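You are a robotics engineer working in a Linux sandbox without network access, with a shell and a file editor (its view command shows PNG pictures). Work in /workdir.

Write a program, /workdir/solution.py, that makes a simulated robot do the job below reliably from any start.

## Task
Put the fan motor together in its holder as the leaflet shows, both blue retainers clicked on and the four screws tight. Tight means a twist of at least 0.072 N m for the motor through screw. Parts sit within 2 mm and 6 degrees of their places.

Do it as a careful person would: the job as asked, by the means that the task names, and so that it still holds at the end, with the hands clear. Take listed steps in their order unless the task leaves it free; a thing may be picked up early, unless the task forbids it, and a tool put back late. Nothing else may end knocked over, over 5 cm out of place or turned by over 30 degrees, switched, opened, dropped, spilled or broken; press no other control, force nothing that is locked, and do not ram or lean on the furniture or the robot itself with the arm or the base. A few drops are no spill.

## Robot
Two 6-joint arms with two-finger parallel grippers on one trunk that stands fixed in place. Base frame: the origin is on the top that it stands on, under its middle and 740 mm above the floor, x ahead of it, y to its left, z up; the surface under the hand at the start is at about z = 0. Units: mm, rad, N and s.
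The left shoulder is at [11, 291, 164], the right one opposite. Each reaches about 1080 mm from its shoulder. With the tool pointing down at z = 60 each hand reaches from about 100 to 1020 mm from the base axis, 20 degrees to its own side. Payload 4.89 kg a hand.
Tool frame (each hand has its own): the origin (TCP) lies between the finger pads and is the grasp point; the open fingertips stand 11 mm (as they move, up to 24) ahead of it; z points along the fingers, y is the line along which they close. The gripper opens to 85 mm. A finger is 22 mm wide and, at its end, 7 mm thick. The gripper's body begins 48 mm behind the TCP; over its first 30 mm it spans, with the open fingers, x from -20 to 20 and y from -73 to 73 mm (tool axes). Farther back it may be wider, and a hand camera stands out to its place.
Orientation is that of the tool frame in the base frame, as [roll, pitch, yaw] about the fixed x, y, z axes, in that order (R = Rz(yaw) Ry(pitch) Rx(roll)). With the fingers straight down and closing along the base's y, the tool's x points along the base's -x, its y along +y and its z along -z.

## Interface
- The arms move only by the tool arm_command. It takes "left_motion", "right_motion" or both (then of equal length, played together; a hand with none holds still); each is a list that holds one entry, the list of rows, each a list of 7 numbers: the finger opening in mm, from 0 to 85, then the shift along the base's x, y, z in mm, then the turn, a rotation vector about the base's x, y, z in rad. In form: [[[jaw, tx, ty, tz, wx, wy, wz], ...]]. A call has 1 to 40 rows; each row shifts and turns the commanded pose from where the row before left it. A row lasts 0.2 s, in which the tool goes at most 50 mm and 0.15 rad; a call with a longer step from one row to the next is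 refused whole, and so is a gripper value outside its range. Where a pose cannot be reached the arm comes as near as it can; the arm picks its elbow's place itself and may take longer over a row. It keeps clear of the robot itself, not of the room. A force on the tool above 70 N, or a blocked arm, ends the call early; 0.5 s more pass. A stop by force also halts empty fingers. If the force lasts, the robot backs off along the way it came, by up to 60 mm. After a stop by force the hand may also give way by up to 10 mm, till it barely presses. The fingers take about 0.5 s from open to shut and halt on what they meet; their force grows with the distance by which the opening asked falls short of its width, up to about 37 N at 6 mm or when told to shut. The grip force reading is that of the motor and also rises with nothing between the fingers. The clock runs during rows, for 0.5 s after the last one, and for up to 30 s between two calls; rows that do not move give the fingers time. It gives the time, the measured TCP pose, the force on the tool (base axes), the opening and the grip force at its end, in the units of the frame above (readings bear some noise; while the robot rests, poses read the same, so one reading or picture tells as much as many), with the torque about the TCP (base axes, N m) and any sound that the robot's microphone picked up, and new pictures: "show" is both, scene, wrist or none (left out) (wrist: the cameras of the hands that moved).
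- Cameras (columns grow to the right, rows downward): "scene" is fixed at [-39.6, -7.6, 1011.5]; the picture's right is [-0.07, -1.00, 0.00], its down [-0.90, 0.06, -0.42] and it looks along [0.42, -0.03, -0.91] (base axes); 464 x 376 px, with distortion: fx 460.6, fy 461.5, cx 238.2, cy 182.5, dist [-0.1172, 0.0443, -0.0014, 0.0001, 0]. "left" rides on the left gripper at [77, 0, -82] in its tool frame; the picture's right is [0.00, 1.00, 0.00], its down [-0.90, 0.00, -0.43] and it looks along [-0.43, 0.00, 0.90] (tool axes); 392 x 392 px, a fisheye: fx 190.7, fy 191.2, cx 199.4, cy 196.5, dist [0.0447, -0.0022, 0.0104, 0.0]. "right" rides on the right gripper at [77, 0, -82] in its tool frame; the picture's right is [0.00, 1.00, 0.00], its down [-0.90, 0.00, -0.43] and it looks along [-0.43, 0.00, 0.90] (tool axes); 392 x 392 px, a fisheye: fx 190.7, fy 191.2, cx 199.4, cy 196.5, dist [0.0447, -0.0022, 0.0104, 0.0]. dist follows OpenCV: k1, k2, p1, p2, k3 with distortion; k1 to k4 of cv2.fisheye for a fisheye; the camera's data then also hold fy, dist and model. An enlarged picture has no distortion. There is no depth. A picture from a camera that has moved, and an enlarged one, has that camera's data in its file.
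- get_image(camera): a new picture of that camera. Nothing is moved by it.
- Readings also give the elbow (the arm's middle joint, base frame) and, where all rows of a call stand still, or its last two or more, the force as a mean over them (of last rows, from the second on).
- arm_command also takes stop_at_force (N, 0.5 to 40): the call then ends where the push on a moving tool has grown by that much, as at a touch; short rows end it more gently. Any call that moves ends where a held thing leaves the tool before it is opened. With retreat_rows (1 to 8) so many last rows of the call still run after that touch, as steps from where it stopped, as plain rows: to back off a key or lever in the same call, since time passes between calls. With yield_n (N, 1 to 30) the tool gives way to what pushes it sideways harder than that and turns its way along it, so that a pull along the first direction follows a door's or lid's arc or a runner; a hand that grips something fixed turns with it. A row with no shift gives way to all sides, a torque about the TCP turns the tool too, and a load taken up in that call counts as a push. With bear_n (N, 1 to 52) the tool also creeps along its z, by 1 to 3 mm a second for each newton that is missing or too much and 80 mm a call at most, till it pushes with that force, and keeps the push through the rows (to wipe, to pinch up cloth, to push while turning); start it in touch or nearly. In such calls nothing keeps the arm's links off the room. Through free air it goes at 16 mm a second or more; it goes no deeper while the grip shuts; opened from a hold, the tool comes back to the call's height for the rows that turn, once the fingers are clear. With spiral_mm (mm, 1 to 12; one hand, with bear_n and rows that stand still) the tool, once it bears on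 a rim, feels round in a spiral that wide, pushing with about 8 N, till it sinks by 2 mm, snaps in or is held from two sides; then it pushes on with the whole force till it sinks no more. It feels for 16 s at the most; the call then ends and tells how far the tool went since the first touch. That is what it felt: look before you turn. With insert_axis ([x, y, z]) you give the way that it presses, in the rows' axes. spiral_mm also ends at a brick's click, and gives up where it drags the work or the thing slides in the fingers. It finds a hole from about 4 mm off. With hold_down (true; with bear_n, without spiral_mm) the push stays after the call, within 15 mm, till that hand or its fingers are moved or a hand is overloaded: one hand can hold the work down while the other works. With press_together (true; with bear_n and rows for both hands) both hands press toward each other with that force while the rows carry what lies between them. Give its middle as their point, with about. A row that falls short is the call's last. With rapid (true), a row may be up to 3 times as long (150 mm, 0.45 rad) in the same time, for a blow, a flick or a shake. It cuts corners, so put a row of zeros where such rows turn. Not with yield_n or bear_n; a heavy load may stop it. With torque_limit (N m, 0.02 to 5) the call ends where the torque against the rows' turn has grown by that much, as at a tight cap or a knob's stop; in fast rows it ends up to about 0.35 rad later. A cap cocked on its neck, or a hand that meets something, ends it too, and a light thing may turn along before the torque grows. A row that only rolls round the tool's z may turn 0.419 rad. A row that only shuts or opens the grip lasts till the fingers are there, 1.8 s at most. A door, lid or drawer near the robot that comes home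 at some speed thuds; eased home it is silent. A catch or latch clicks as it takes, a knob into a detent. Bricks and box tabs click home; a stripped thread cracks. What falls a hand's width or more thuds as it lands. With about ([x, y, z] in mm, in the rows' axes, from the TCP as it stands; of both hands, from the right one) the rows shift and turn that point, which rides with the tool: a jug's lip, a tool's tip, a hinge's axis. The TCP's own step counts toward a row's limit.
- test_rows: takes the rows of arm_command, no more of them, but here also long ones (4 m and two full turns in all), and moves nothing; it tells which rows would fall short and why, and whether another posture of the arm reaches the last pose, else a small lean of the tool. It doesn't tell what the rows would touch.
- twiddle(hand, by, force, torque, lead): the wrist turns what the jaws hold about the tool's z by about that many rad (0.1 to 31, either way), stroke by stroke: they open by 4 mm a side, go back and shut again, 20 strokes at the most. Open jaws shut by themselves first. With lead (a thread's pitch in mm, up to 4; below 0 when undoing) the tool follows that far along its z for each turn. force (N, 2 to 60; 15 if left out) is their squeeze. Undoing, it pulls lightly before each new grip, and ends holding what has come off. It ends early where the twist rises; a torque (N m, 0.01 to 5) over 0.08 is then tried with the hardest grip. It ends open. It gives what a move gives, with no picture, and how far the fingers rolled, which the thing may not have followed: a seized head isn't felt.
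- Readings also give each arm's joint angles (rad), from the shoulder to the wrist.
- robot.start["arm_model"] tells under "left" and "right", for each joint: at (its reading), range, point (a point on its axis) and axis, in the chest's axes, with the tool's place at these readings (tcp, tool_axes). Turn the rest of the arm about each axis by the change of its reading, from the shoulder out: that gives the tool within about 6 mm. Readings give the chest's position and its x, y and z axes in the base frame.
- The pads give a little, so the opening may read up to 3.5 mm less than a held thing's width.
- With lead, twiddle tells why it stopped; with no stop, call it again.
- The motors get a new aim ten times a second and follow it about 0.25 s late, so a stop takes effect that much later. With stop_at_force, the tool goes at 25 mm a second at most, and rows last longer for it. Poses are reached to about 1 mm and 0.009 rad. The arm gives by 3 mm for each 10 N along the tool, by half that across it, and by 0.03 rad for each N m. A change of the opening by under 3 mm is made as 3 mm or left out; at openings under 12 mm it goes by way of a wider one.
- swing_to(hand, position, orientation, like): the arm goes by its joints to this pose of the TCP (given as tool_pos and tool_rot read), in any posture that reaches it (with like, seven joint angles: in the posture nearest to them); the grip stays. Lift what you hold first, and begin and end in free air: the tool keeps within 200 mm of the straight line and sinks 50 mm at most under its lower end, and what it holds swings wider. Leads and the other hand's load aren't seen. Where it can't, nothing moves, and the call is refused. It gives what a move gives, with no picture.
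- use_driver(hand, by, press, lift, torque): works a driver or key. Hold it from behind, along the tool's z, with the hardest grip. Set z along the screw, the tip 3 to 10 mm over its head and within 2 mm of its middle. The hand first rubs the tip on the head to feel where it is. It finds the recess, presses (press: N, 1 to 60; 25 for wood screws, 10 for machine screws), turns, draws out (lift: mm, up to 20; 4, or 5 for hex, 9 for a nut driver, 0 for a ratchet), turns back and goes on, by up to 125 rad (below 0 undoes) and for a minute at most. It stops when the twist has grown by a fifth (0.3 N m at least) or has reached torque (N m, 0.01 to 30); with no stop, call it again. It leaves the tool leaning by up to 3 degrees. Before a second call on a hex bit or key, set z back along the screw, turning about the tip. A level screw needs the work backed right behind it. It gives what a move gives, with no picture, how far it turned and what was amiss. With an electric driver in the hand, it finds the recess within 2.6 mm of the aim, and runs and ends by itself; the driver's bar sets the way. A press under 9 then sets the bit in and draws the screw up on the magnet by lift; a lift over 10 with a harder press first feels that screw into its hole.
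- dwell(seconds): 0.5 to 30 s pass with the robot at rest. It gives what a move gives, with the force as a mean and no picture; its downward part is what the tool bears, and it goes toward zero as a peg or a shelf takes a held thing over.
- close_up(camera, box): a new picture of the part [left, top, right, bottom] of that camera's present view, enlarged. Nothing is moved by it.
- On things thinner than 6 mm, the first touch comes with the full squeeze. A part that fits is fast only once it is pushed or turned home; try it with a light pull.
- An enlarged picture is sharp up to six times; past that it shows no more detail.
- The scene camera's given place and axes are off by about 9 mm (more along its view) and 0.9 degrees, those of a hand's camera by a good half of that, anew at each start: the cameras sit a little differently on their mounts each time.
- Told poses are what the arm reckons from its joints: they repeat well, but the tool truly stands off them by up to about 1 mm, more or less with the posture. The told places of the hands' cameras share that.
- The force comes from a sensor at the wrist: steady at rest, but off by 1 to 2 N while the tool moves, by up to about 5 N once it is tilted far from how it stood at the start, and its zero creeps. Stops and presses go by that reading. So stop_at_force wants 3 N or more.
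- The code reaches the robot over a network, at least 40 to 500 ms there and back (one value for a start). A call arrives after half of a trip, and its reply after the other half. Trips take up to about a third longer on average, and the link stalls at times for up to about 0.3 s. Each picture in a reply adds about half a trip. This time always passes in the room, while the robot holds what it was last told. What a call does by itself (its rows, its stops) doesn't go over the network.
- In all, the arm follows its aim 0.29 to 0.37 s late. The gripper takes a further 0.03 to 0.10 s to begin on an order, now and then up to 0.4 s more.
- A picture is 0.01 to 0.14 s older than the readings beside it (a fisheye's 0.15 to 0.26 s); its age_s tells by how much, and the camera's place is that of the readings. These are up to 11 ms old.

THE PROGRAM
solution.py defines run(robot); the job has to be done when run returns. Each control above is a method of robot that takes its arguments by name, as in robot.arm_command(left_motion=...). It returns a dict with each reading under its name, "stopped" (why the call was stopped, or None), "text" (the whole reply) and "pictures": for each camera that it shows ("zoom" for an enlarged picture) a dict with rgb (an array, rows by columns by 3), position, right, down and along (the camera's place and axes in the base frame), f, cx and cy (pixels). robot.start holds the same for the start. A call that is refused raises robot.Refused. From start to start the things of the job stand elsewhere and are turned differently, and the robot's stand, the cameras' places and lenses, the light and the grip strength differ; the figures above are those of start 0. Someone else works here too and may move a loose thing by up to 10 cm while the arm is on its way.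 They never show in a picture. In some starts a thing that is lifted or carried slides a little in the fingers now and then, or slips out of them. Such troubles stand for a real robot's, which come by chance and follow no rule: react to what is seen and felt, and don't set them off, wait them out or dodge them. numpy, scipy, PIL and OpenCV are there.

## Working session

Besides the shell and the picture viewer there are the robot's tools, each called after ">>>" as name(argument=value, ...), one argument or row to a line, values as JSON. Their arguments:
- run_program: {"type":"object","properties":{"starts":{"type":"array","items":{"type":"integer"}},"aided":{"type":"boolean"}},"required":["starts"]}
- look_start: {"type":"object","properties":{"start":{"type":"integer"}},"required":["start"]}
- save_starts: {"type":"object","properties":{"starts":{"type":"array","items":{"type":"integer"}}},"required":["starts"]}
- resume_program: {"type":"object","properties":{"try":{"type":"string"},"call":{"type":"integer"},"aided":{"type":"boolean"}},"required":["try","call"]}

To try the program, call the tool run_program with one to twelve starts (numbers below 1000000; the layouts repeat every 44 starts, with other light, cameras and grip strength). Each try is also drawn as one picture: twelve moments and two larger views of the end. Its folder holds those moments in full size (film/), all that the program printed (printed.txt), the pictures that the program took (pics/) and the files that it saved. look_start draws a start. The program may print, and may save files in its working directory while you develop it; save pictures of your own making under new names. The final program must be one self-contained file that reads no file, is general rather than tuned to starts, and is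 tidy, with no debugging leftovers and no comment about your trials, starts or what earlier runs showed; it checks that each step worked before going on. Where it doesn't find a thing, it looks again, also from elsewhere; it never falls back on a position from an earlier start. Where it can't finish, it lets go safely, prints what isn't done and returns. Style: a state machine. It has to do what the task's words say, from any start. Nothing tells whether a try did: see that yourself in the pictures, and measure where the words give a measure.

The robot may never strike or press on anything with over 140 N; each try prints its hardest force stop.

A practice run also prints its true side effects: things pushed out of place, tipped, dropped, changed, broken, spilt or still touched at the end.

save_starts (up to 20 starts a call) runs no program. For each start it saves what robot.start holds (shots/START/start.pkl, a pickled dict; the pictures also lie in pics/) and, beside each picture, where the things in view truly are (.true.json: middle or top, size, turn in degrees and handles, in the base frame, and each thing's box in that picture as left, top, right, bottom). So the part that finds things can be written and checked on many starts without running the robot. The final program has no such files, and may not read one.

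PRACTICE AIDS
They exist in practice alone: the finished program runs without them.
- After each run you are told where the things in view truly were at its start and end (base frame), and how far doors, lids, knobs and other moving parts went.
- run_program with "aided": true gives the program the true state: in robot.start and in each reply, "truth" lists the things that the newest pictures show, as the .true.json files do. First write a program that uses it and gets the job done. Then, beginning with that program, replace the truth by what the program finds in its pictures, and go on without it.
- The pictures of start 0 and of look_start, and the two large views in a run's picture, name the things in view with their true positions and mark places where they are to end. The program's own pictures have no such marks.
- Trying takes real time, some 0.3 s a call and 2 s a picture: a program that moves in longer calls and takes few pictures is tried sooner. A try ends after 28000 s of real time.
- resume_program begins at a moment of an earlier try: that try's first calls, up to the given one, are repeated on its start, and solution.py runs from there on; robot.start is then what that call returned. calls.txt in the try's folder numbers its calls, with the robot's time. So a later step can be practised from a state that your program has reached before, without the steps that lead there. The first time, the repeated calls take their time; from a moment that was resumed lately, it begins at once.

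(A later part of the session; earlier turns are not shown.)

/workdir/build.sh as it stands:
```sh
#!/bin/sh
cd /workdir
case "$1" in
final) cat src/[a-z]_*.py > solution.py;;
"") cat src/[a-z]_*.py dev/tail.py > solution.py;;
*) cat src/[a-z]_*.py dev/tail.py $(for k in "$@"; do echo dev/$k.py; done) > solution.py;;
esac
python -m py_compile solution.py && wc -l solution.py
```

>>> run_program(
  starts=[109,110,111,112,113,114,115,116,117,118],
  aided=true,
)

```text
start 109: the program ran to its end; ended at 2186 s after 1112 calls; force stops 0; side effects: none; picture: runs/035_start109/film.png
truly, at the start (base frame, mm): rear end shield middle [444.0, 46.0, 17.0], turned -114.0 degrees; wound stator middle [235.0, 363.0, 21.0], turned -3.0 degrees; front end shield middle [97.0, 134.0, 18.0], turned 168.0 degrees; motor rotor middle [414.0, 186.0, 17.0], turned -129.0 degrees; black spacer sleeve middle [239.0, 123.0, 5.0], turned -83.0 degrees; oil felt ring middle [258.0, 194.0, 5.0], turned -101.0 degrees; bronze bush middle [209.0, -212.0, 6.0], turned -108.0 degrees; red thrust washer middle [180.0, -109.0, 2.0], turned -97.0 degrees; oil felt ring middle [494.0, -208.0, 5.0], turned -77.0 degrees; bronze bush middle [467.0, -39.0, 6.0], turned 53.0 degrees; red thrust washer middle [365.0, -148.0, 2.0], turned -79.0 degrees; blue bearing retainer middle [269.0, -93.0, 5.0], turned -16.0 degrees; blue bearing retainer middle [325.0, -77.0, 5.0], turned -152.0 degrees; motor through screw middle [410.0, -90.0, 30.0], turned -90.0 degrees; motor through screw middle [410.0, -120.0, 30.0], turned -90.0 degrees; motor through screw middle [410.0, -150.0, 30.0], turned -90.0 degrees
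truly, at the end (base frame, mm): rear end shield middle [320.0, 75.0, 47.0], turned -90.0 degrees; wound stator middle [320.0, 75.0, 70.0], turned 0.0 degrees; front end shield middle [320.0, 75.0, 93.0], turned 180.0 degrees; motor rotor middle [320.0, 75.0, 86.0], turned 165.0 degrees; black spacer sleeve middle [320.0, 75.0, 86.0], turned -89.0 degrees; oil felt ring middle [320.0, 75.0, 45.0], turned -115.0 degrees; bronze bush middle [320.0, 75.0, 112.0], turned -93.0 degrees; oil felt ring middle [320.0, 75.0, 111.0], turned -79.0 degrees; bronze bush middle [320.0, 75.0, 46.0], turned 55.0 degrees; red thrust washer middle [321.0, 75.0, 93.0], turned -94.0 degrees; blue bearing retainer middle [320.0, 75.0, 116.0], turned -16.0 degrees; blue bearing retainer middle [320.0, 75.0, 51.0], turned -152.0 degrees; motor through screw middle [296.0, 51.0, 78.0], turned 144.0 degrees; motor through screw middle [296.0, 100.0, 78.0], turned -20.0 degrees; motor through screw middle [345.0, 51.0, 78.0], turned -43.0 degrees; motor through screw middle [345.0, 100.0, 78.0], turned -19.0 degrees
place: the stator slipped out of the right hand (injected)
confirm: the stator does not sit in its place
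pick: neither hand can get at the stator
place: the screw slipped out of the right hand (injected)
confirm: the screw does not sit in its place
pick: the bush slipped out of the left hand (injected)

start 110: the program ran to its end; ended at 1514 s after 689 calls; force stops 0; side effects: none; picture: runs/035_start110/film.png
truly, at the start (base frame, mm): rear end shield middle [373.0, 232.0, 17.0], turned -91.0 degrees; wound stator middle [481.0, 297.0, 21.0], turned 37.0 degrees; front end shield middle [189.0, 103.0, 18.0], turned -117.0 degrees; motor rotor middle [486.0, 205.0, 17.0], turned -38.0 degrees; black spacer sleeve middle [263.0, -251.0, 5.0], turned -144.0 degrees; oil felt ring middle [344.0, -259.0, 5.0], turned 178.0 degrees; bronze bush middle [444.0, 103.0, 6.0], turned -165.0 degrees; red thrust washer middle [219.0, -115.0, 2.0], turned -119.0 degrees; oil felt ring middle [304.0, 204.0, 5.0], turned 35.0 degrees; bronze bush middle [486.0, 6.0, 6.0], turned 4.0 degrees; red thrust washer middle [363.0, -143.0, 2.0], turned -61.0 degrees; blue bearing retainer middle [250.0, -30.0, 5.0], turned 151.0 degrees; blue bearing retainer middle [158.0, -10.0, 5.0], turned 52.0 degrees; motor through screw middle [410.0, -90.0, 30.0], turned -90.0 degrees; motor through screw middle [410.0, -120.0, 30.0], turned -90.0 degrees; motor through screw middle [410.0, -150.0, 30.0], turned -90.0 degrees
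truly, at the end (base frame, mm): rear end shield middle [320.0, 75.0, 47.0], turned -90.0 degrees; wound stator middle [319.0, 74.0, 70.0], turned 0.0 degrees; front end shield middle [189.0, 103.0, 18.0], turned -117.0 degrees; motor rotor middle [517.0, 15.0, 17.0], turned 170.0 degrees; black spacer sleeve middle [263.0, -251.0, 5.0], turned -144.0 degrees; oil felt ring middle [344.0, -259.0, 5.0], turned 178.0 degrees; bronze bush middle [319.0, 75.0, 46.0], turned -165.0 degrees; red thrust washer middle [319.0, 74.0, 56.0], turned -122.0 degrees; oil felt ring middle [319.0, 74.0, 45.0], turned 28.0 degrees; bronze bush middle [440.0, 120.0, 6.0], turned -2.0 degrees; red thrust washer middle [363.0, -143.0, 2.0], turned -61.0 degrees; blue bearing retainer middle [250.0, -30.0, 5.0], turned 151.0 degrees; blue bearing retainer middle [320.0, 75.0, 51.0], turned 52.0 degrees; motor through screw middle [410.0, -90.0, 30.0], turned -90.0 degrees; motor through screw middle [410.0, -120.0, 30.0], turned -90.0 degrees; motor through screw middle [410.0, -150.0, 30.0], turned -90.0 degrees
pick: the felt ring is not where the fingers took it
pick: the felt ring is no longer where it was seen
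place: the rotor slipped out of the left hand (injected)
confirm: the rotor does not sit in its place
not done: rotor
not done: sleeve
not done: washer
not done: front end shield
not done: screw
not done: screw
not done: screw
not done: screw
not done: driver
not done: bush
not done: felt ring
not done: retainer

start 111: the program ran to its end; ended at 1981 s after 1017 calls; force stops 0; side effects: none; picture: runs/035_start111/film.png
truly, at the start (base frame, mm): rear end shield middle [331.0, 163.0, 17.0], turned -25.0 degrees; wound stator middle [79.0, 101.0, 21.0], turned 52.0 degrees; front end shield middle [194.0, 236.0, 18.0], turned 77.0 degrees; motor rotor middle [469.0, 122.0, 17.0], turned -141.0 degrees; black spacer sleeve middle [162.0, 37.0, 5.0], turned -95.0 degrees; oil felt ring middle [244.0, -40.0, 5.0], turned -174.0 degrees; bronze bush middle [382.0, -65.0, 6.0], turned 128.0 degrees; red thrust washer middle [145.0, -243.0, 2.0], turned -108.0 degrees; oil felt ring middle [229.0, -213.0, 5.0], turned -25.0 degrees; bronze bush middle [372.0, -197.0, 6.0], turned 43.0 degrees; red thrust washer middle [315.0, -172.0, 2.0], turned -100.0 degrees; blue bearing retainer middle [234.0, -133.0, 5.0], turned 176.0 degrees; blue bearing retainer middle [495.0, -96.0, 5.0], turned 162.0 degrees; motor through screw middle [410.0, -140.0, 30.0], turned -90.0 degrees; motor through screw middle [410.0, -170.0, 30.0], turned -90.0 degrees; motor through screw middle [410.0, -200.0, 30.0], turned -90.0 degrees
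truly, at the end (base frame, mm): rear end shield middle [320.0, 26.0, 47.0], turned 0.0 degrees; wound stator middle [320.0, 26.0, 70.0], turned 90.0 degrees; front end shield middle [320.0, 26.0, 93.0], turned 90.0 degrees; motor rotor middle [320.0, 26.0, 86.0], turned 81.0 degrees; oil felt ring middle [320.0, 25.0, 45.0], turned 140.0 degrees; bronze bush middle [320.0, 26.0, 46.0], turned 173.0 degrees; oil felt ring middle [321.0, 26.0, 111.0], turned 6.0 degrees; bronze bush middle [320.0, 26.0, 112.0], turned -57.0 degrees; red thrust washer middle [320.0, 26.0, 56.0], turned -87.0 degrees; blue bearing retainer middle [320.0, 26.0, 116.0], turned 145.0 degrees; blue bearing retainer middle [320.0, 26.0, 51.0], turned 161.0 degrees; motor through screw middle [344.0, 50.0, 78.0], turned 109.0 degrees; motor through screw middle [296.0, 1.0, 78.0], turned -123.0 degrees; motor through screw middle [295.0, 50.0, 78.0], turned -9.0 degrees; motor through screw middle [345.0, 1.0, 78.0], turned -165.0 degrees; electric cross screwdriver middle [418.0, -333.0, 159.0], turned -90.0 degrees
place: the bush slipped out of the right hand (injected)
confirm: the bush does not sit in its place
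place: the retainer slipped out of the right hand (injected)
confirm: the retainer does not sit in its place
place: the rotor slipped out of the left hand (injected)
confirm: the rotor does not sit in its place
place: the screw slipped out of the right hand (injected)
pick: the retainer slipped out of the right hand (injected)

start 112: the program ran to its end; ended at 1946 s after 939 calls; force stops 0; side effects: none; picture: runs/035_start112/film.png
truly, at the start (base frame, mm): rear end shield middle [407.0, 365.0, 17.0], turned 35.0 degrees; wound stator middle [435.0, -108.0, 21.0], turned 15.0 degrees; front end shield middle [159.0, 275.0, 18.0], turned -133.0 degrees; motor rotor middle [193.0, 82.0, 17.0], turned 90.0 degrees; black spacer sleeve middle [152.0, -363.0, 5.0], turned -54.0 degrees; oil felt ring middle [300.0, 104.0, 5.0], turned 169.0 degrees; bronze bush middle [476.0, -190.0, 6.0], turned 137.0 degrees; red thrust washer middle [198.0, -290.0, 2.0], turned -70.0 degrees; oil felt ring middle [466.0, 0.0, 5.0], turned -141.0 degrees; bronze bush middle [419.0, 17.0, 6.0], turned 87.0 degrees; red thrust washer middle [210.0, -221.0, 2.0], turned -75.0 degrees; blue bearing retainer middle [198.0, -74.0, 5.0], turned 13.0 degrees; blue bearing retainer middle [123.0, -110.0, 5.0], turned -41.0 degrees; motor through screw middle [410.0, -190.0, 30.0], turned -90.0 degrees; motor through screw middle [410.0, -220.0, 30.0], turned -90.0 degrees; motor through screw middle [410.0, -250.0, 30.0], turned -90.0 degrees
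truly, at the end (base frame, mm): rear end shield middle [320.0, -25.0, 47.0], turned 0.0 degrees; wound stator middle [320.0, -24.0, 70.0], turned 0.0 degrees; front end shield middle [320.0, -25.0, 93.0], turned -90.0 degrees; motor rotor middle [320.0, -25.0, 86.0], turned 71.0 degrees; black spacer sleeve middle [320.0, -24.0, 86.0], turned 5.0 degrees; oil felt ring middle [320.0, -25.0, 45.0], turned -175.0 degrees; bronze bush middle [320.0, -25.0, 112.0], turned 140.0 degrees; red thrust washer middle [320.0, -24.0, 93.0], turned -115.0 degrees; oil felt ring middle [320.0, -25.0, 111.0], turned -122.0 degrees; bronze bush middle [320.0, -25.0, 46.0], turned 65.0 degrees; red thrust washer middle [321.0, -25.0, 56.0], turned -59.0 degrees; blue bearing retainer middle [320.0, -25.0, 51.0], turned 12.0 degrees; blue bearing retainer middle [320.0, -25.0, 116.0], turned -58.0 degrees; motor through screw middle [296.0, 0.0, 78.0], turned 0.0 degrees; motor through screw middle [345.0, -49.0, 78.0], turned -174.0 degrees; motor through screw middle [345.0, 0.0, 78.0], turned 11.0 degrees
pick: the screw slipped out of the right hand (injected)
place: the bush slipped out of the left hand
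confirm: the bush does not sit in its place
pick: the retainer slipped out of the right hand (injected)

start 113: the program ran to its end; ended at 3180 s after 1986 calls; force stops 0; side effects: none; picture: runs/035_start113/film.png
truly, at the start (base frame, mm): rear end shield middle [265.0, -237.0, 17.0], turned 96.0 degrees; wound stator middle [481.0, 98.0, 21.0], turned 92.0 degrees; front end shield middle [369.0, 256.0, 18.0], turned 96.0 degrees; motor rotor middle [484.0, 157.0, 17.0], turned -56.0 degrees; black spacer sleeve middle [351.0, -268.0, 5.0], turned 65.0 degrees; oil felt ring middle [318.0, 29.0, 5.0], turned -172.0 degrees; bronze bush middle [450.0, 30.0, 6.0], turned -26.0 degrees; red thrust washer middle [231.0, -347.0, 2.0], turned -104.0 degrees; oil felt ring middle [305.0, 81.0, 5.0], turned -52.0 degrees; bronze bush middle [394.0, 72.0, 6.0], turned 95.0 degrees; red thrust washer middle [272.0, -317.0, 2.0], turned -116.0 degrees; blue bearing retainer middle [160.0, -41.0, 5.0], turned -42.0 degrees; blue bearing retainer middle [462.0, -38.0, 5.0], turned -170.0 degrees; motor through screw middle [410.0, -240.0, 30.0], turned -90.0 degrees; motor through screw middle [410.0, -270.0, 30.0], turned -90.0 degrees; motor through screw middle [410.0, -300.0, 30.0], turned -90.0 degrees
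truly, at the end (base frame, mm): rear end shield middle [320.0, -74.0, 47.0], turned 90.0 degrees; wound stator middle [320.0, -74.0, 70.0], turned 90.0 degrees; front end shield middle [320.0, -74.0, 93.0], turned 90.0 degrees; motor rotor middle [320.0, -74.0, 84.0], turned -169.0 degrees; black spacer sleeve middle [320.0, -74.0, 84.0], turned 58.0 degrees; oil felt ring middle [319.0, -74.0, 111.0], turned 160.0 degrees; bronze bush middle [320.0, -74.0, 112.0], turned -22.0 degrees; red thrust washer middle [319.0, -74.0, 91.0], turned -136.0 degrees; oil felt ring middle [320.0, -74.0, 45.0], turned -65.0 degrees; bronze bush middle [320.0, -74.0, 46.0], turned 98.0 degrees; red thrust washer middle [316.0, -166.0, 2.0], turned -16.0 degrees; blue bearing retainer middle [320.0, -74.0, 116.0], turned -155.0 degrees; motor through screw middle [344.0, -50.0, 78.0], turned 23.0 degrees; motor through screw middle [295.0, -50.0, 78.0], turned -30.0 degrees; motor through screw middle [295.0, -99.0, 78.0], turned -117.0 degrees; motor through screw middle [344.0, -99.0, 78.0], turned -112.0 degrees
place: the washer slipped out of the left hand (injected)
place: the rotor slipped out of the left hand (injected)
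confirm: the rotor does not sit in its place
place: the screw slipped out of the right hand (injected)
confirm: the screw does not sit in its place
place: the screw slipped out of the right hand (injected)
confirm: the screw does not sit in its place
pick: the screw is no longer where it was seen
find: no screw is to be seen
pick: the screw is no longer where it was seen
pick: the screw is no longer where it was seen
pick: the screw is no longer where it was seen
pick: the screw slipped out of the right hand (injected)

start 114: the program ran to its end; ended at 1168 s after 637 calls; force stops 0; side effects: none; picture: runs/035_start114/film.png
truly, at the start (base frame, mm): rear end shield middle [309.0, 141.0, 17.0], turned -142.0 degrees; wound stator middle [451.0, 46.0, 21.0], turned -63.0 degrees; front end shield middle [470.0, 242.0, 18.0], turned -83.0 degrees; motor rotor middle [330.0, 308.0, 17.0], turned 23.0 degrees; black spacer sleeve middle [420.0, -45.0, 5.0], turned -102.0 degrees; oil felt ring middle [225.0, -220.0, 5.0], turned -80.0 degrees; bronze bush middle [448.0, -170.0, 6.0], turned -116.0 degrees; red thrust washer middle [346.0, -208.0, 2.0], turned -108.0 degrees; oil felt ring middle [497.0, -284.0, 5.0], turned 167.0 degrees; bronze bush middle [272.0, -371.0, 6.0], turned 13.0 degrees; red thrust washer middle [230.0, -284.0, 2.0], turned -91.0 degrees; blue bearing retainer middle [190.0, -99.0, 5.0], turned 52.0 degrees; blue bearing retainer middle [321.0, -265.0, 5.0], turned -45.0 degrees; motor through screw middle [410.0, -190.0, 30.0], turned -90.0 degrees; motor through screw middle [410.0, -220.0, 30.0], turned -90.0 degrees; motor through screw middle [410.0, -250.0, 30.0], turned -90.0 degrees
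truly, at the end (base frame, mm): rear end shield middle [320.0, -25.0, 47.0], turned 180.0 degrees; wound stator middle [320.0, -25.0, 70.0], turned -90.0 degrees; front end shield middle [281.0, 180.0, 18.0], turned -135.0 degrees; motor rotor middle [346.0, 262.0, 17.0], turned 20.0 degrees; black spacer sleeve middle [420.0, -45.0, 5.0], turned -102.0 degrees; oil felt ring middle [320.0, -24.0, 45.0], turned -65.0 degrees; bronze bush middle [320.0, -24.0, 46.0], turned -131.0 degrees; red thrust washer middle [320.0, -24.0, 56.0], turned -80.0 degrees; oil felt ring middle [497.0, -284.0, 5.0], turned 167.0 degrees; bronze bush middle [272.0, -371.0, 6.0], turned 13.0 degrees; red thrust washer middle [230.0, -284.0, 2.0], turned -91.0 degrees; blue bearing retainer middle [190.0, -99.0, 5.0], turned 52.0 degrees; blue bearing retainer middle [320.0, -25.0, 51.0], turned -46.0 degrees; motor through screw middle [410.0, -190.0, 30.0], turned -90.0 degrees; motor through screw middle [410.0, -220.0, 30.0], turned -90.0 degrees; motor through screw middle [410.0, -250.0, 30.0], turned -90.0 degrees
place: the rotor slipped out of the left hand (injected)
confirm: the rotor does not sit in its place
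not done: rotor
not done: sleeve
not done: washer
not done: front end shield
not done: screw
not done: screw
not done: screw
not done: screw
not done: driver
not done: bush
not done: felt ring
not done: retainer

start 115: the program did not end by itself; ended at 6081 s after 2068 calls; force stops 0; side effects: none; picture: runs/035_start115/film.png
truly, at the start (base frame, mm): rear end shield middle [326.0, 90.0, 17.0], turned -66.0 degrees; wound stator middle [409.0, 355.0, 21.0], turned 34.0 degrees; front end shield middle [300.0, 207.0, 18.0], turned -38.0 degrees; motor rotor middle [476.0, 26.0, 17.0], turned 160.0 degrees; black spacer sleeve middle [419.0, 127.0, 5.0], turned 4.0 degrees; oil felt ring middle [222.0, -121.0, 5.0], turned 137.0 degrees; bronze bush middle [472.0, -245.0, 6.0], turned 0.0 degrees; red thrust washer middle [260.0, -196.0, 2.0], turned -113.0 degrees; oil felt ring middle [482.0, -137.0, 5.0], turned 175.0 degrees; bronze bush middle [113.0, -169.0, 6.0], turned -166.0 degrees; red thrust washer middle [288.0, -236.0, 2.0], turned -122.0 degrees; blue bearing retainer middle [161.0, 62.0, 5.0], turned 159.0 degrees; blue bearing retainer middle [324.0, -188.0, 5.0], turned 128.0 degrees; motor through screw middle [410.0, -190.0, 30.0], turned -90.0 degrees; motor through screw middle [410.0, -220.0, 30.0], turned -90.0 degrees; motor through screw middle [410.0, -250.0, 30.0], turned -90.0 degrees
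truly, at the end (base frame, mm): rear end shield middle [301.0, 93.0, 34.0], turned -10.0 degrees; wound stator middle [409.0, 355.0, 21.0], turned 34.0 degrees; front end shield middle [300.0, 207.0, 18.0], turned -38.0 degrees; motor rotor middle [476.0, 26.0, 17.0], turned 160.0 degrees; black spacer sleeve middle [419.0, 127.0, 5.0], turned 4.0 degrees; oil felt ring middle [222.0, -121.0, 5.0], turned 137.0 degrees; bronze bush middle [472.0, -245.0, 6.0], turned 0.0 degrees; red thrust washer middle [260.0, -196.0, 2.0], turned -113.0 degrees; oil felt ring middle [482.0, -137.0, 5.0], turned 175.0 degrees; bronze bush middle [113.0, -169.0, 6.0], turned -166.0 degrees; red thrust washer middle [288.0, -236.0, 2.0], turned -122.0 degrees; blue bearing retainer middle [161.0, 62.0, 5.0], turned 159.0 degrees; blue bearing retainer middle [324.0, -188.0, 5.0], turned 128.0 degrees; motor through screw middle [410.0, -190.0, 30.0], turned -90.0 degrees; motor through screw middle [410.0, -220.0, 30.0], turned -90.0 degrees; motor through screw middle [410.0, -250.0, 30.0], turned -90.0 degrees
place: the rear end shield slipped out of the left hand (injected)
confirm: the rear end shield does not sit in its place
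find: no rear end shield is to be seen
find: no rear end shield is to be seen
find: no rear end shield is to be seen
find: no rear end shield is to be seen
find: no rear end shield is to be seen
find: no rear end shield is to be seen
find: no rear end shield is to be seen

start 116: the program ran to its end; ended at 1821 s after 813 calls; force stops 0; side effects: none; picture: runs/035_start116/film.png
truly, at the start (base frame, mm): rear end shield middle [132.0, -22.0, 17.0], turned -62.0 degrees; wound stator middle [398.0, 88.0, 21.0], turned -175.0 degrees; front end shield middle [253.0, 308.0, 18.0], turned 110.0 degrees; motor rotor middle [296.0, 199.0, 17.0], turned 74.0 degrees; oil felt ring middle [255.0, 78.0, 5.0], turned -24.0 degrees; bronze bush middle [208.0, -87.0, 6.0], turned 108.0 degrees; red thrust washer middle [167.0, -281.0, 2.0], turned -110.0 degrees; oil felt ring middle [284.0, -359.0, 5.0], turned -141.0 degrees; bronze bush middle [338.0, 63.0, 6.0], turned 105.0 degrees; red thrust washer middle [254.0, -230.0, 2.0], turned -57.0 degrees; blue bearing retainer middle [214.0, -139.0, 5.0], turned 73.0 degrees; blue bearing retainer middle [343.0, -201.0, 5.0], turned 84.0 degrees; motor through screw middle [410.0, -190.0, 30.0], turned -90.0 degrees; motor through screw middle [410.0, -220.0, 30.0], turned -90.0 degrees; motor through screw middle [410.0, -250.0, 30.0], turned -90.0 degrees; motor through screw middle [410.0, -280.0, 30.0], turned -90.0 degrees
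truly, at the end (base frame, mm): rear end shield middle [320.0, -25.0, 47.0], turned -90.0 degrees; wound stator middle [320.0, -25.0, 70.0], turned 180.0 degrees; front end shield middle [319.0, -25.0, 93.0], turned 90.0 degrees; motor rotor middle [319.0, -25.0, 86.0], turned 45.0 degrees; oil felt ring middle [320.0, -25.0, 45.0], turned 1.0 degrees; bronze bush middle [320.0, -25.0, 46.0], turned 107.0 degrees; oil felt ring middle [319.0, -25.0, 111.0], turned -144.0 degrees; bronze bush middle [319.0, -25.0, 112.0], turned 95.0 degrees; red thrust washer middle [320.0, -25.0, 56.0], turned -48.0 degrees; blue bearing retainer middle [319.0, -25.0, 116.0], turned 73.0 degrees; blue bearing retainer middle [320.0, -25.0, 51.0], turned 84.0 degrees; motor through screw middle [345.0, 0.0, 78.0], turned 20.0 degrees; motor through screw middle [295.0, -49.0, 78.0], turned -114.0 degrees; motor through screw middle [296.0, 0.0, 78.0], turned -3.0 degrees; motor through screw middle [344.0, -49.0, 78.0], turned -174.0 degrees; electric cross screwdriver middle [418.0, -383.0, 159.0], turned -90.0 degrees
pick: the rear end shield slipped out of the right hand (injected)
pick: the felt ring slipped out of the left hand (injected)

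start 117: the program ran to its end; ended at 2364 s after 1181 calls; force stops 0; side effects: none; picture: runs/035_start117/film.png
truly, at the start (base frame, mm): rear end shield middle [382.0, -116.0, 17.0], turned -161.0 degrees; wound stator middle [298.0, 71.0, 21.0], turned 21.0 degrees; front end shield middle [96.0, 247.0, 18.0], turned -139.0 degrees; motor rotor middle [368.0, 314.0, 17.0], turned 51.0 degrees; oil felt ring middle [261.0, -116.0, 5.0], turned -85.0 degrees; oil felt ring middle [173.0, -74.0, 5.0], turned 122.0 degrees; red thrust washer middle [285.0, -229.0, 2.0], turned -53.0 degrees; blue bearing retainer middle [418.0, -221.0, 5.0], turned -37.0 degrees; blue bearing retainer middle [226.0, -165.0, 5.0], turned -20.0 degrees; motor through screw middle [360.0, -190.0, 30.0], turned -90.0 degrees; motor through screw middle [360.0, -220.0, 30.0], turned -90.0 degrees; motor through screw middle [360.0, -250.0, 30.0], turned -90.0 degrees; motor through screw middle [360.0, -280.0, 30.0], turned -90.0 degrees; leaflet middle [586.0, -26.0, 133.0], turned -89.0 degrees; electric cross screwdriver middle [369.0, -385.0, 159.0], turned -90.0 degrees; way bar (green end pushed in: it drives in; red: o middle [364.0, -385.0, 108.0], slid to 5.0 (shut -5.0, open 5.0)
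truly, at the end (base frame, mm): rear end shield middle [270.0, -25.0, 47.0], turned 179.0 degrees; wound stator middle [270.0, -25.0, 70.0], turned -1.0 degrees; front end shield middle [270.0, -25.0, 93.0], turned -91.0 degrees; motor rotor middle [270.0, -25.0, 86.0], turned 80.0 degrees; oil felt ring middle [270.0, -25.0, 45.0], turned -91.0 degrees; bronze bush middle [270.0, -25.0, 112.0], turned 171.0 degrees; blue bearing retainer middle [270.0, -25.0, 116.0], turned -37.0 degrees; motor through screw middle [295.0, -1.0, 78.0], turned -104.0 degrees; motor through screw middle [245.0, -49.0, 78.0], turned -120.0 degrees; motor through screw middle [294.0, -50.0, 78.0], turned -130.0 degrees; motor through screw middle [246.0, 0.0, 78.0], turned 70.0 degrees; electric cross screwdriver middle [371.0, -383.0, 159.0], turned -90.0 degrees
truly, parts that move: way bar (green end pushed in: it drives in; red: o slides from -5 (shut) to 5 (open) mm: 5 at the start, 5 to 5 on the way, 5 at the end; electric cross screwdriver shaft turns from 0 (shut) to 360 (open) degrees: -0 at the start, -9408.4 to -0 on the way, -9408.4 at the end
place: the bush slipped out of the right hand (injected)
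place: the rotor slipped out of the left hand (injected)
confirm: the rotor does not sit in its place
place: the screw slipped out of the right hand (injected)
confirm: the screw does not sit in its place
nudge: neither hand can get at the screw
place: the screw can't be brought to its place
place: the screw can't be brought to its place
pick: the bush slipped out of the right hand (injected)

start 118: the program ran to its end; ended at 2061 s after 1058 calls; force stops 0; side effects: none; picture: runs/035_start118/film.png
truly, at the start (base frame, mm): rear end shield middle [312.0, -103.0, 17.0], turned -9.0 degrees; wound stator middle [494.0, 346.0, 21.0], turned 5.0 degrees; front end shield middle [343.0, 465.0, 18.0], turned 154.0 degrees; motor rotor middle [447.0, 27.0, 17.0], turned -26.0 degrees; black spacer sleeve middle [452.0, 151.0, 5.0], turned -139.0 degrees; oil felt ring middle [510.0, -195.0, 5.0], turned -19.0 degrees; bronze bush middle [189.0, 109.0, 6.0], turned -17.0 degrees; red thrust washer middle [176.0, -185.0, 2.0], turned -89.0 degrees; oil felt ring middle [177.0, -109.0, 5.0], turned 107.0 degrees; bronze bush middle [399.0, 222.0, 6.0], turned -137.0 degrees; red thrust washer middle [458.0, -131.0, 2.0], turned -77.0 degrees; blue bearing retainer middle [215.0, 52.0, 5.0], turned 161.0 degrees; blue bearing retainer middle [233.0, -307.0, 5.0], turned -63.0 degrees; motor through screw middle [410.0, -90.0, 30.0], turned -90.0 degrees; motor through screw middle [410.0, -120.0, 30.0], turned -90.0 degrees; motor through screw middle [410.0, -150.0, 30.0], turned -90.0 degrees
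truly, at the end (base frame, mm): rear end shield middle [320.0, 75.0, 47.0], turned 0.0 degrees; wound stator middle [320.0, 75.0, 70.0], turned 0.0 degrees; front end shield middle [320.0, 75.0, 93.0], turned -180.0 degrees; motor rotor middle [320.0, 75.0, 86.0], turned -24.0 degrees; oil felt ring middle [320.0, 75.0, 111.0], turned -19.0 degrees; bronze bush middle [320.0, 75.0, 112.0], turned -19.0 degrees; red thrust washer middle [320.0, 75.0, 93.0], turned -84.0 degrees; oil felt ring middle [320.0, 75.0, 45.0], turned 118.0 degrees; bronze bush middle [319.0, 75.0, 46.0], turned -143.0 degrees; red thrust washer middle [320.0, 76.0, 56.0], turned -78.0 degrees; blue bearing retainer middle [320.0, 75.0, 51.0], turned -140.0 degrees; blue bearing retainer middle [320.0, 75.0, 116.0], turned -92.0 degrees; motor through screw middle [295.0, 100.0, 78.0], turned -4.0 degrees; motor through screw middle [344.0, 51.0, 78.0], turned -171.0 degrees; motor through screw middle [295.0, 51.0, 78.0], turned -140.0 degrees; motor through screw middle [344.0, 100.0, 78.0], turned 21.0 degrees
pick: the rear end shield slipped out of the right hand (injected)
pick: the stator slipped out of the left hand
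place: the washer slipped out of the left hand (injected)
confirm: the washer does not sit in its place
place: the screw slipped out of the right hand (injected)
place: the screw slipped out of the right hand (injected)
confirm: the screw does not sit in its place
pick: the screw slipped out of the right hand (injected)
```

```bash
cd /workdir; n=$(grep "INJECT drop of washer" runs/035_start113/log.txt | head -1 | awk '{print $1}'); W=220 ./lg 035_start113 $((n-8)) $((n+40)) | head -50
```

```text
 256  459.5   measure washer 0.90 tint [ 0.86  0.14 -1.04]
 256  459.5 examined washer foot [ 271.31 -317.1     0.  ] mid [ 271.31 -317.1     2.  ] yaw 0.0 tilt 0.0 sc 0.81 | TRUE [272.0, -317.0, 2.0] yaw -116.0 tilt 0 z [0.0, 4.0] d=[-0.69 -0.1   0.  ]
 258  463.5 grasp left [ 271.31 -317.1    24.95] [180.   0.] held [ 0.    0.   24.95] 
 263  473.9 load left in tool [-0.08  0.46 24.47] washer foot [ 271.21 -317.74   59.03] mid [ 271.22 -317.74   61.03] yaw -179.9 tilt 0.2 sc 0.84 | TRUE [272.0, -317.0, 61.0] yaw -116.0 tilt 0 z [59.0, 63.0] d=[-0.78 -0.
 263  473.9 == STATE PLACE 4 washer cpu 49
 264  473.9 INJECT drop of washer at row 8
 265  478.6 INJECT dropped near [ 309.51 -123.47   78.93]
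 265  478.6 PRINT place: the washer slipped out of the left hand (injected)
 265  478.6 == STATE RECOVER 4 washer cpu 49
 268  482.5 == STATE CONFIRM 4 washer cpu 49
 274  490.4   measure washer 0.50 tint [-0.01 -0.01 -0.05]
 274  490.4 sighted washer foot [320.82 -75.67  53.56] mid [320.81 -75.66  55.56] yaw 0.2 tilt 0.2 sc 0.50 miss [ 1.49 -1.33 -0.94] | TRUE [316.0, -166.0, 2.0] yaw -16.0 tilt 180 z [0.0, 4.0] d=[ 4.81 90.34 53.56]
 274  490.4 == STATE FIND 5 stator cpu 49
 274  490.4 == STATE PICK 5 stator cpu 49
 276  495.1 grasp left [480.07  98.45  35.54] [-87.7   0. ] held [ 0.    0.   35.54] 
 277  495.1   measure stator 0.88 tint [ 0.79  0.73 -0.76]
 277  495.1 examined stator foot [480.85  98.43   0.  ] mid [480.85  98.43  21.  ] yaw 2.7 tilt 0.0 sc 0.81 | TRUE [481.0, 98.0, 21.0] yaw 92.0 tilt 0 z [0.0, 42.0] d=[-0.15  0.43  0.  ]
 279  497.9 grasp left [480.85  98.43  35.54] [-87.34   0.  ] held [ 0.    0.   35.54] 
 284  507.0 load left in tool [ 0.37  0.3  34.73] stator foot [481.26  99.29  50.67] mid [481.19  99.24  71.67] yaw 3.0 tilt 0.2 sc 0.81 | TRUE [481.0, 99.0, 72.0] yaw 93.0 tilt 0 z [51.0, 93.0] d=[ 0.19  0.24 -0.33]
 284  507.0 == STATE PLACE 5 stator cpu 50
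 287  511.8 load left in tool [ 0.29  0.18 34.73] stator foot [319.64 -75.08  78.97] mid [319.83 -75.09  99.96] yaw -0.0 tilt 0.5 sc 0.87 | TRUE [320.0, -75.0, 100.0] yaw 90.0 tilt 1 z [79.0, 121.0] d=[-0.17 -0.09 -0.04]
 291  519.2 lowered foot [319.46 -74.22  49.17] home [319.32 -74.34  49.  ]
 293  522.2 == STATE CONFIRM 5 stator cpu 51
 299  530.0   measure stator 0.78 tint [0.66 0.64 0.34]
 299  530.0 sighted stator foot [319.12 -73.97  49.73] mid [319.04 -74.04  70.73] yaw 0.4 tilt 0.3 sc 0.78 miss [-0.28  0.29  0.73] | TRUE [319.0, -74.0, 70.0] yaw 90.0 tilt 0 z [49.0, 91.0] d=[ 0.04 -0.04  0.73]
 299  530.0 == STATE FIND 6 rotor cpu 51
 299  530.0 == STATE PICK 6 rotor cpu 51
 301  537.0 grasp left [520.44 181.48  25.84] [ 33.48 -44.91] held [80.61  0.   93.09] 
 302  537.0   measure rotor 0.73 tint [ 0.08  0.05 -0.57]
 302  537.0 examined rotor foot [418.17 114.72  17.03] mid [483.29 157.65  16.88] yaw -146.6 tilt 90.1 sc 0.69 | TRUE [484.0, 157.0, 17.0] yaw -57.0 tilt 90 z [-7.0, 41.0] d=[-0.71  0.65 -0.12]
 304  540.5 grasp left [518.37 180.78  28.46] [ 33.4  -45.11] held [76.61  0.   93.09] 
```

```bash
cd /workdir && for r in 110 114; do n=$(grep "INJECT drop of rotor" runs/035_start$r/log.txt | head -1 | awk '{print $1}'); echo == $r; W=190 ./lg 035_start$r $n 2000 | grep -v "measure\|STATE FIND" | head -42; done
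```

```text
== 110
 365  720.6 INJECT drop of rotor at row 17
 366  728.2 INJECT dropped near [358.95 108.51 125.18]
 366  728.2 PRINT place: the rotor slipped out of the left hand (injected)
 366  728.2 == STATE RECOVER 6 rotor cpu 61
 367  729.6 == STATE CONFIRM 6 rotor cpu 61
 373  739.7 sighted rotor foot [326.01  79.04   7.94] mid [325.93  79.39  85.94] yaw 0.2 tilt 0.3 sc 0.22 miss [ 6.33  4.55 -0.06] | TRUE [517.0, 15.0, 17.0] yaw 170.0 tilt 90 z [-7.0, 42.0]
 379  748.4   locate rotor ['0.41 t20 a151 [315.  78.  92.]', '0.41 t20 a-152 [314.  71.  92.]', '0.41 t99 a89 [283.  43.  16.]']
 379  748.4 seek rotor [319.97  75.17  50.  ] -> None | TRUE [517.0, 15.0, 17.0] yaw 170.0 tilt 90 z [-7.0, 42.0] d=[-197.03   60.17   33.  ]
 379  748.4 PRINT confirm: the rotor does not sit in its place
 379  748.4 == STATE RECOVER 6 rotor cpu 73
 414  817.8   locate rotor ['0.34 t90 a90 [536. 117.  17.]', '0.31 t77 a-93 [538.  88.  22.]', '0.30 t98 a86 [541. 119.  16.]']
 414  817.8 seek rotor [532.5 116.9  15.7] -> None | TRUE [517.0, 15.0, 17.0] yaw 170.0 tilt 90 z [-7.0, 42.0] d=[ 15.5 101.9  -1.3]
 420  827.3   locate rotor ['0.40 t90 a90 [533. 202.  17.]', '0.37 t114 a77 [529. 217.  33.]', '0.36 t102 a84 [530. 221.  24.]']
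 420  827.3 seek rotor [533.48 177.05  17.01] -> None | TRUE [517.0, 15.0, 17.0] yaw 170.0 tilt 90 z [-7.0, 42.0] d=[ 16.48 162.05   0.01]
 426  838.2   locate rotor ['0.60 t90 a-100 [517.  16.  17.]', '0.47 t98 a-95 [519.  18.  16.]', '0.46 t90 a-101 [516.  16.  17.]']
 426  838.2 seek rotor [521.34  44.1   15.68] -> rotor foot [531.14  92.94  16.54] mid [516.97  16.24  17.04] yaw -100.5 tilt 89.6 sc 0.60 | TRUE [517.0, 15.0, 17.0] yaw 170.0 tilt 90 z [-7.
 426  838.2 found rotor foot [531.14  92.94  16.54] mid [516.97  16.24  17.04] yaw -100.5 tilt 89.6 sc 0.60
 426  838.2 == STATE PICK 6 rotor cpu 91
 428  849.6 grasp left [485.74   6.66  30.78] [15.  0.] held [ 0.    0.   30.78] 
 429  849.6 examined bush foot [485.3    6.49   0.  ] mid [485.3    6.49   6.  ] yaw 0.0 tilt 0.0 sc 0.87 | TRUE [486.0, 6.0, 6.0] yaw 4.0 tilt 0 z [0.0, 12.0] d=[-0.7   0.49  0.  ]
 431  854.6 grasp left [485.3    6.49  30.78] [15.  0.] held [ 0.    0.   30.78] 
 436  864.3 load left in tool [-0.44  0.24 31.07] bush foot [485.79   6.78  53.33] mid [485.76   6.76  59.33] yaw 14.8 tilt 0.3 sc 0.84 | TRUE [486.0, 6.0, 59.0] yaw 5.0 tilt 0 z [53.0, 65.0
 436  864.3 == STATE PUT_ASIDE 6 rotor cpu 97
 443  889.6 == STATE PICK 6 rotor cpu 105
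 445  895.6 grasp left [440.    20.    30.78] [-45.   0.] held [ 0.    0.   30.78] 
 446  895.6 examined bush foot [439.93  20.11   0.  ] mid [439.93  20.11   6.  ] yaw -45.0 tilt 0.0 sc 1.00 | TRUE [440.0, 20.0, 6.0] yaw -55.0 tilt 0 z [0.0, 12.0] d=[-0.07  0.11  0.  ]
 448  900.1 grasp left [439.93  20.11  30.78] [-45.   0.] held [ 0.    0.   30.78] 
 455  912.4 load left in tool [-0.39 -0.22 31.26] bush foot [439.94  20.69  52.84] mid [439.93  20.65  58.84] yaw -45.3 tilt 0.3 sc 0.89 | TRUE [440.0, 20.0, 59.0] yaw -55.0 tilt 0 z [53.0, 
 455  912.4 == STATE PUT_ASIDE 6 rotor cpu 109
 462  936.2 == STATE PICK 6 rotor cpu 118
 464  942.3 grasp left [440.    40.    30.78] [-45.   0.] held [ 0.    0.   30.78] 
 465  942.3 examined bush foot [440.29  39.41   0.  ] mid [440.29  39.41   6.  ] yaw -45.0 tilt 0.0 sc 1.00 | TRUE [440.0, 39.0, 6.0] yaw -54.0 tilt 0 z [0.0, 12.0] d=[0.29 0.41 0.  ]
 467  946.7 grasp left [440.29  39.41  30.78] [-45.   0.] held [ 0.    0.   30.78] 
 472  956.1 load left in tool [-0.11 -0.03 31.17] bush foot [440.01  39.41  54.23] mid [440.    39.44  60.23] yaw -44.8 tilt 0.3 sc 0.89 | TRUE [440.0, 39.0, 60.0] yaw -54.0 tilt 0 z [54.0, 
 472  956.1 == STATE PUT_ASIDE 6 rotor cpu 122
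 479  979.5 == STATE PICK 6 rotor cpu 130
 481  985.6 grasp left [440.    40.    30.78] [-45.   0.] held [ 0.    0.   30.78] 
 482  985.6 examined bush foot [440.2   40.43   0.  ] mid [440.2   40.43   6.  ] yaw -45.0 tilt 0.0 sc 1.00 | TRUE [440.0, 40.0, 6.0] yaw -54.0 tilt 0 z [0.0, 12.0] d=[0.2  0.43 0.  ]
 484  990.0 grasp left [440.2   40.43  30.78] [-45.   0.] held [ 0.    0.   30.78] 
 489  999.3 load left in tool [ 0.22 -0.03 30.98] bush foot [440.28  40.34  54.52] mid [440.26  40.37  60.52] yaw -44.8 tilt 0.3 sc 0.92 | TRUE [440.0, 40.0, 60.0] yaw -54.0 tilt 0 z [54.0, 
 489  999.3 == STATE PUT_ASIDE 6 rotor cpu 134
 496 1026.1 == STATE PICK 6 rotor cpu 143
== 114
 324  577.3 INJECT drop of rotor at row 4
 325  581.2 INJECT dropped near [300.38 380.34 240.02]
 325  581.2 PRINT place: the rotor slipped out of the left hand (injected)
 325  581.2 == STATE RECOVER 6 rotor cpu 58
 326  582.4 == STATE CONFIRM 6 rotor cpu 58
 332  592.2 sighted rotor foot [319.87 -16.75   7.38] mid [319.89 -16.8   85.38] yaw -0.4 tilt 0.0 sc 0.16 miss [-0.76  7.28 -0.62] | TRUE [346.0, 262.0, 17.0] yaw 20.0 tilt 90 z [-1.0, 36.0
 340  607.7   locate rotor ['0.43 t21 a-142 [315. -28.  97.]', '0.41 t19 a147 [315. -20.  91.]', '0.39 t99 a-90 [284.   8.  16.]']
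 340  607.7 seek rotor [320.31 -24.43  50.  ] -> None | TRUE [346.0, 262.0, 17.0] yaw 20.0 tilt 90 z [-1.0, 36.0] d=[ -25.69 -286.43   33.  ]
 340  607.7 PRINT confirm: the rotor does not sit in its place
 340  607.7 == STATE RECOVER 6 rotor cpu 70
 377  670.8   locate rotor ['0.65 t90 a-71 [346. 263.  21.]', '0.59 t90 a-71 [347. 262.  17.]', '0.53 t90 a-69 [348. 263.  17.]']
 377  670.8 seek rotor [350.72 264.35  17.  ] -> rotor foot [319.81 336.11  20.63] mid [345.8  262.57  21.06] yaw -77.1 tilt 89.7 sc 0.65 | TRUE [346.0, 262.0, 17.0] yaw 20.0 tilt 90 z [-1.0
 377  670.8 found rotor foot [319.81 336.11  20.63] mid [345.8  262.57  21.06] yaw -77.1 tilt 89.7 sc 0.65
 377  670.8 == STATE PICK 6 rotor cpu 84
 379  679.0 grasp left [470.48 241.58  50.29] [7.08 0.  ] held [ 0.    0.   50.29] 
 380  679.0 examined front end shield foot [469.99 242.11   0.  ] mid [469.99 242.11  17.5 ] yaw 7.1 tilt 0.0 sc 0.85 | TRUE [470.0, 242.0, 18.0] yaw -83.0 tilt 0 z [0.0, 35.0] d=[-0.01  0.1
 382  682.2 grasp left [469.99 242.11  50.29] [7.06 0.  ] held [ 0.    0.   50.29] 
 387  689.5 load left in tool [ 0.46 -0.14 51.11] front end shield foot [469.43 242.49  33.29] mid [469.5  242.43  50.79] yaw 7.1 tilt 0.3 sc 0.85 | TRUE [469.0, 242.0, 51.0] yaw -83.0 tilt 
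 387  689.5 == STATE PUT_ASIDE 6 rotor cpu 87
 394  708.7 == STATE PICK 6 rotor cpu 92
 396  713.1 grasp left [280.   180.    50.29] [-45.   0.] held [ 0.    0.   50.29] 
 397  713.1 examined front end shield foot [281.16 179.8    0.  ] mid [281.16 179.8   17.5 ] yaw -45.5 tilt 0.0 sc 1.00 | TRUE [281.0, 180.0, 18.0] yaw -135.0 tilt 0 z [0.0, 35.0] d=[ 0.16 -
 399  716.4 grasp left [281.16 179.8   50.29] [-45.46   0.  ] held [ 0.    0.   50.29] 
 404  723.9 load left in tool [ 0.69  0.09 50.19] front end shield foot [281.48 180.21  33.71] mid [281.41 180.26  51.21] yaw -45.5 tilt 0.3 sc 0.83 | TRUE [281.0, 180.0, 51.0] yaw -135.0 ti
 404  723.9 == STATE PUT_ASIDE 6 rotor cpu 95
 411  741.4 == STATE PICK 6 rotor cpu 100
 413  745.8 grasp left [280.   180.    50.29] [-45.   0.] held [ 0.    0.   50.29] 
 414  745.8 examined front end shield foot [280.18 179.27   0.  ] mid [280.18 179.27  17.5 ] yaw -45.5 tilt 0.0 sc 1.00 | TRUE [280.0, 179.0, 18.0] yaw -135.0 tilt 0 z [0.0, 35.0] d=[ 0.18  
 416  749.0 grasp left [280.18 179.27  50.29] [-45.54   0.  ] held [ 0.    0.   50.29] 
 421  756.3 load left in tool [ 0.65  0.55 50.01] front end shield foot [279.98 179.3   33.99] mid [279.97 179.36  51.49] yaw -45.6 tilt 0.2 sc 0.83 | TRUE [280.0, 179.0, 51.0] yaw -135.0 ti
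 421  756.3 == STATE PUT_ASIDE 6 rotor cpu 102
 428  773.7 == STATE PICK 6 rotor cpu 107
 430  778.1 grasp left [280.   180.    50.29] [-45.   0.] held [ 0.    0.   50.29] 
 431  778.1 examined front end shield foot [279.98 179.96   0.  ] mid [279.98 179.96  17.5 ] yaw -45.1 tilt 0.0 sc 1.00 | TRUE [280.0, 180.0, 18.0] yaw -135.0 tilt 0 z [0.0, 35.0] d=[-0.02 -
 433  781.3 grasp left [279.98 179.96  50.29] [-45.13   0.  ] held [ 0.    0.   50.29] 
 439  789.8 load left in tool [ 0.31  0.1  50.88] front end shield foot [279.08 180.19  31.52] mid [279.15 180.14  49.02] yaw -45.2 tilt 0.3 sc 0.84 | TRUE [279.0, 180.0, 49.0] yaw -135.0 ti
 439  789.8 == STATE PUT_ASIDE 6 rotor cpu 110
 446  807.4 == STATE PICK 6 rotor cpu 114
 448  811.6 grasp left [280.   180.    50.29] [-45.   0.] held [ 0.    0.   50.29] 
 449  811.6 examined front end shield foot [280.56 179.82   0.  ] mid [280.56 179.82  17.5 ] yaw -45.2 tilt 0.0 sc 1.00 | TRUE [280.0, 180.0, 18.0] yaw -135.0 tilt 0 z [0.0, 35.0] d=[ 0.56 -
 451  814.8 grasp left [280.56 179.82  50.29] [-45.25   0.  ] held [ 0.    0.   50.29] 
 456  822.4 load left in tool [ 0.35  0.16 49.88] front end shield foot [280.68 180.19  33.52] mid [280.7  180.2   51.02] yaw -45.4 tilt 0.1 sc 0.84 | TRUE [280.0, 180.0, 51.0] yaw -135.0 ti
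```

```bash
cd /workdir && ./build.sh final; ls -ld --time-style=full-iso runs/035_start1* | awk '{print $7,$9}'; n=$(grep "INJECT drop of rear" runs/035_start115/log.txt runs/035_start115/printed.txt 2>/dev/null | head -1 | cut -d: -f2 | awk '{print $1}'); ls runs/035_start115 | head -8; W=170 ./lg 035_start115 ${n:-0} 3000 2>/dev/null | grep "STATE\|locate" | head -24
```

```text
1848 solution.py
08:28:54.449505904 runs/035_start109
08:10:11.077452200 runs/035_start110
08:23:12.477489555 runs/035_start111
08:22:53.517488649 runs/035_start112
08:45:23.769553200 runs/035_start113
08:04:03.061434606 runs/035_start114
15:28:01.854708108 runs/035_start115
08:18:46.897476859 runs/035_start116
08:34:38.241522339 runs/035_start117
08:22:55.885488762 runs/035_start118
calls.txt
film
film.png
log.txt
meta.pkl
pics
printed.txt
solution.py
 139  272.0 == STATE RECOVER 0 rear end shield cpu 41
 142  275.6 == STATE CONFIRM 0 rear end shield cpu 41
 156  299.7   locate rear end shield []
 156  299.7 == STATE RECOVER 0 rear end shield cpu 82
 157  331.0 == STATE FIND 0 rear end shield cpu 82
 193  399.6   locate rear end shield ['0.21 t61 a-14 [541. 145.  40.]', '0.19 t91 a-3 [561. 151.  34.]']
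 199  419.5   locate rear end shield ['0.41 t90 a-100 [302.  93.  34.]', '0.24 t90 a73 [303.  95.  34.]', '0.21 t161 a5 [305. 101.  37.]']
 207  445.1   locate rear end shield ['0.21 t91 a-179 [ 405. -263.   34.]']
 251  531.1   locate rear end shield []
 259  556.6   locate rear end shield []
 267  583.0   locate rear end shield ['0.23 t156 a36 [518.  52.  34.]', '0.22 t160 a-11 [517.  51.  35.]']
 309  674.1   locate rear end shield ['0.38 t91 a-99 [301.  91.  34.]', '0.37 t90 a-100 [303.  93.  34.]', '0.30 t158 a29 [307.  81.  38.]']
 317  700.0   locate rear end shield ['0.09 t90 a-0 [347. -97.  34.]']
 325  726.0   locate rear end shield ['0.41 t90 a-100 [302.  93.  34.]', '0.41 t90 a-100 [304.  93.  34.]', '0.23 t162 a-56 [301.  77.  36.]']
 351  797.9   locate rear end shield ['0.09 t87 a139 [103. 259.  44.]']
 359  823.0   locate rear end shield ['0.34 t63 a0 [ 514. -395.   40.]', '0.24 t139 a-53 [ 489. -416.   43.]', '0.17 t157 a127 [ 516. -410.   32.]']
 365  841.6   locate rear end shield []
 371  860.5   locate rear end shield []
 377  899.1   locate rear end shield ['0.27 t136 a90 [ 407. -382.  224.]', '0.25 t136 a90 [ 410. -420.  192.]', '0.20 t136 a90 [ 420. -443.  170.]']
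 383  934.8   locate rear end shield ['0.30 t157 a61 [ 419. -226.   86.]', '0.29 t135 a-79 [ 427. -209.   46.]', '0.28 t127 a-63 [ 445. -187.   92.]']
 391  977.6   locate rear end shield ['0.23 t148 a84 [380. 167.  65.]']
 399 1020.6   locate rear end shield ['0.30 t158 a29 [ 300. -274.   38.]', '0.16 t177 a56 [ 300. -275.   27.]', '0.15 t128 a77 [ 316. -305.   46.]']
 399 1020.6 == STATE RECOVER 0 rear end shield cpu 2457
 400 1034.7 == STATE FIND 0 rear end shield cpu 2457
```

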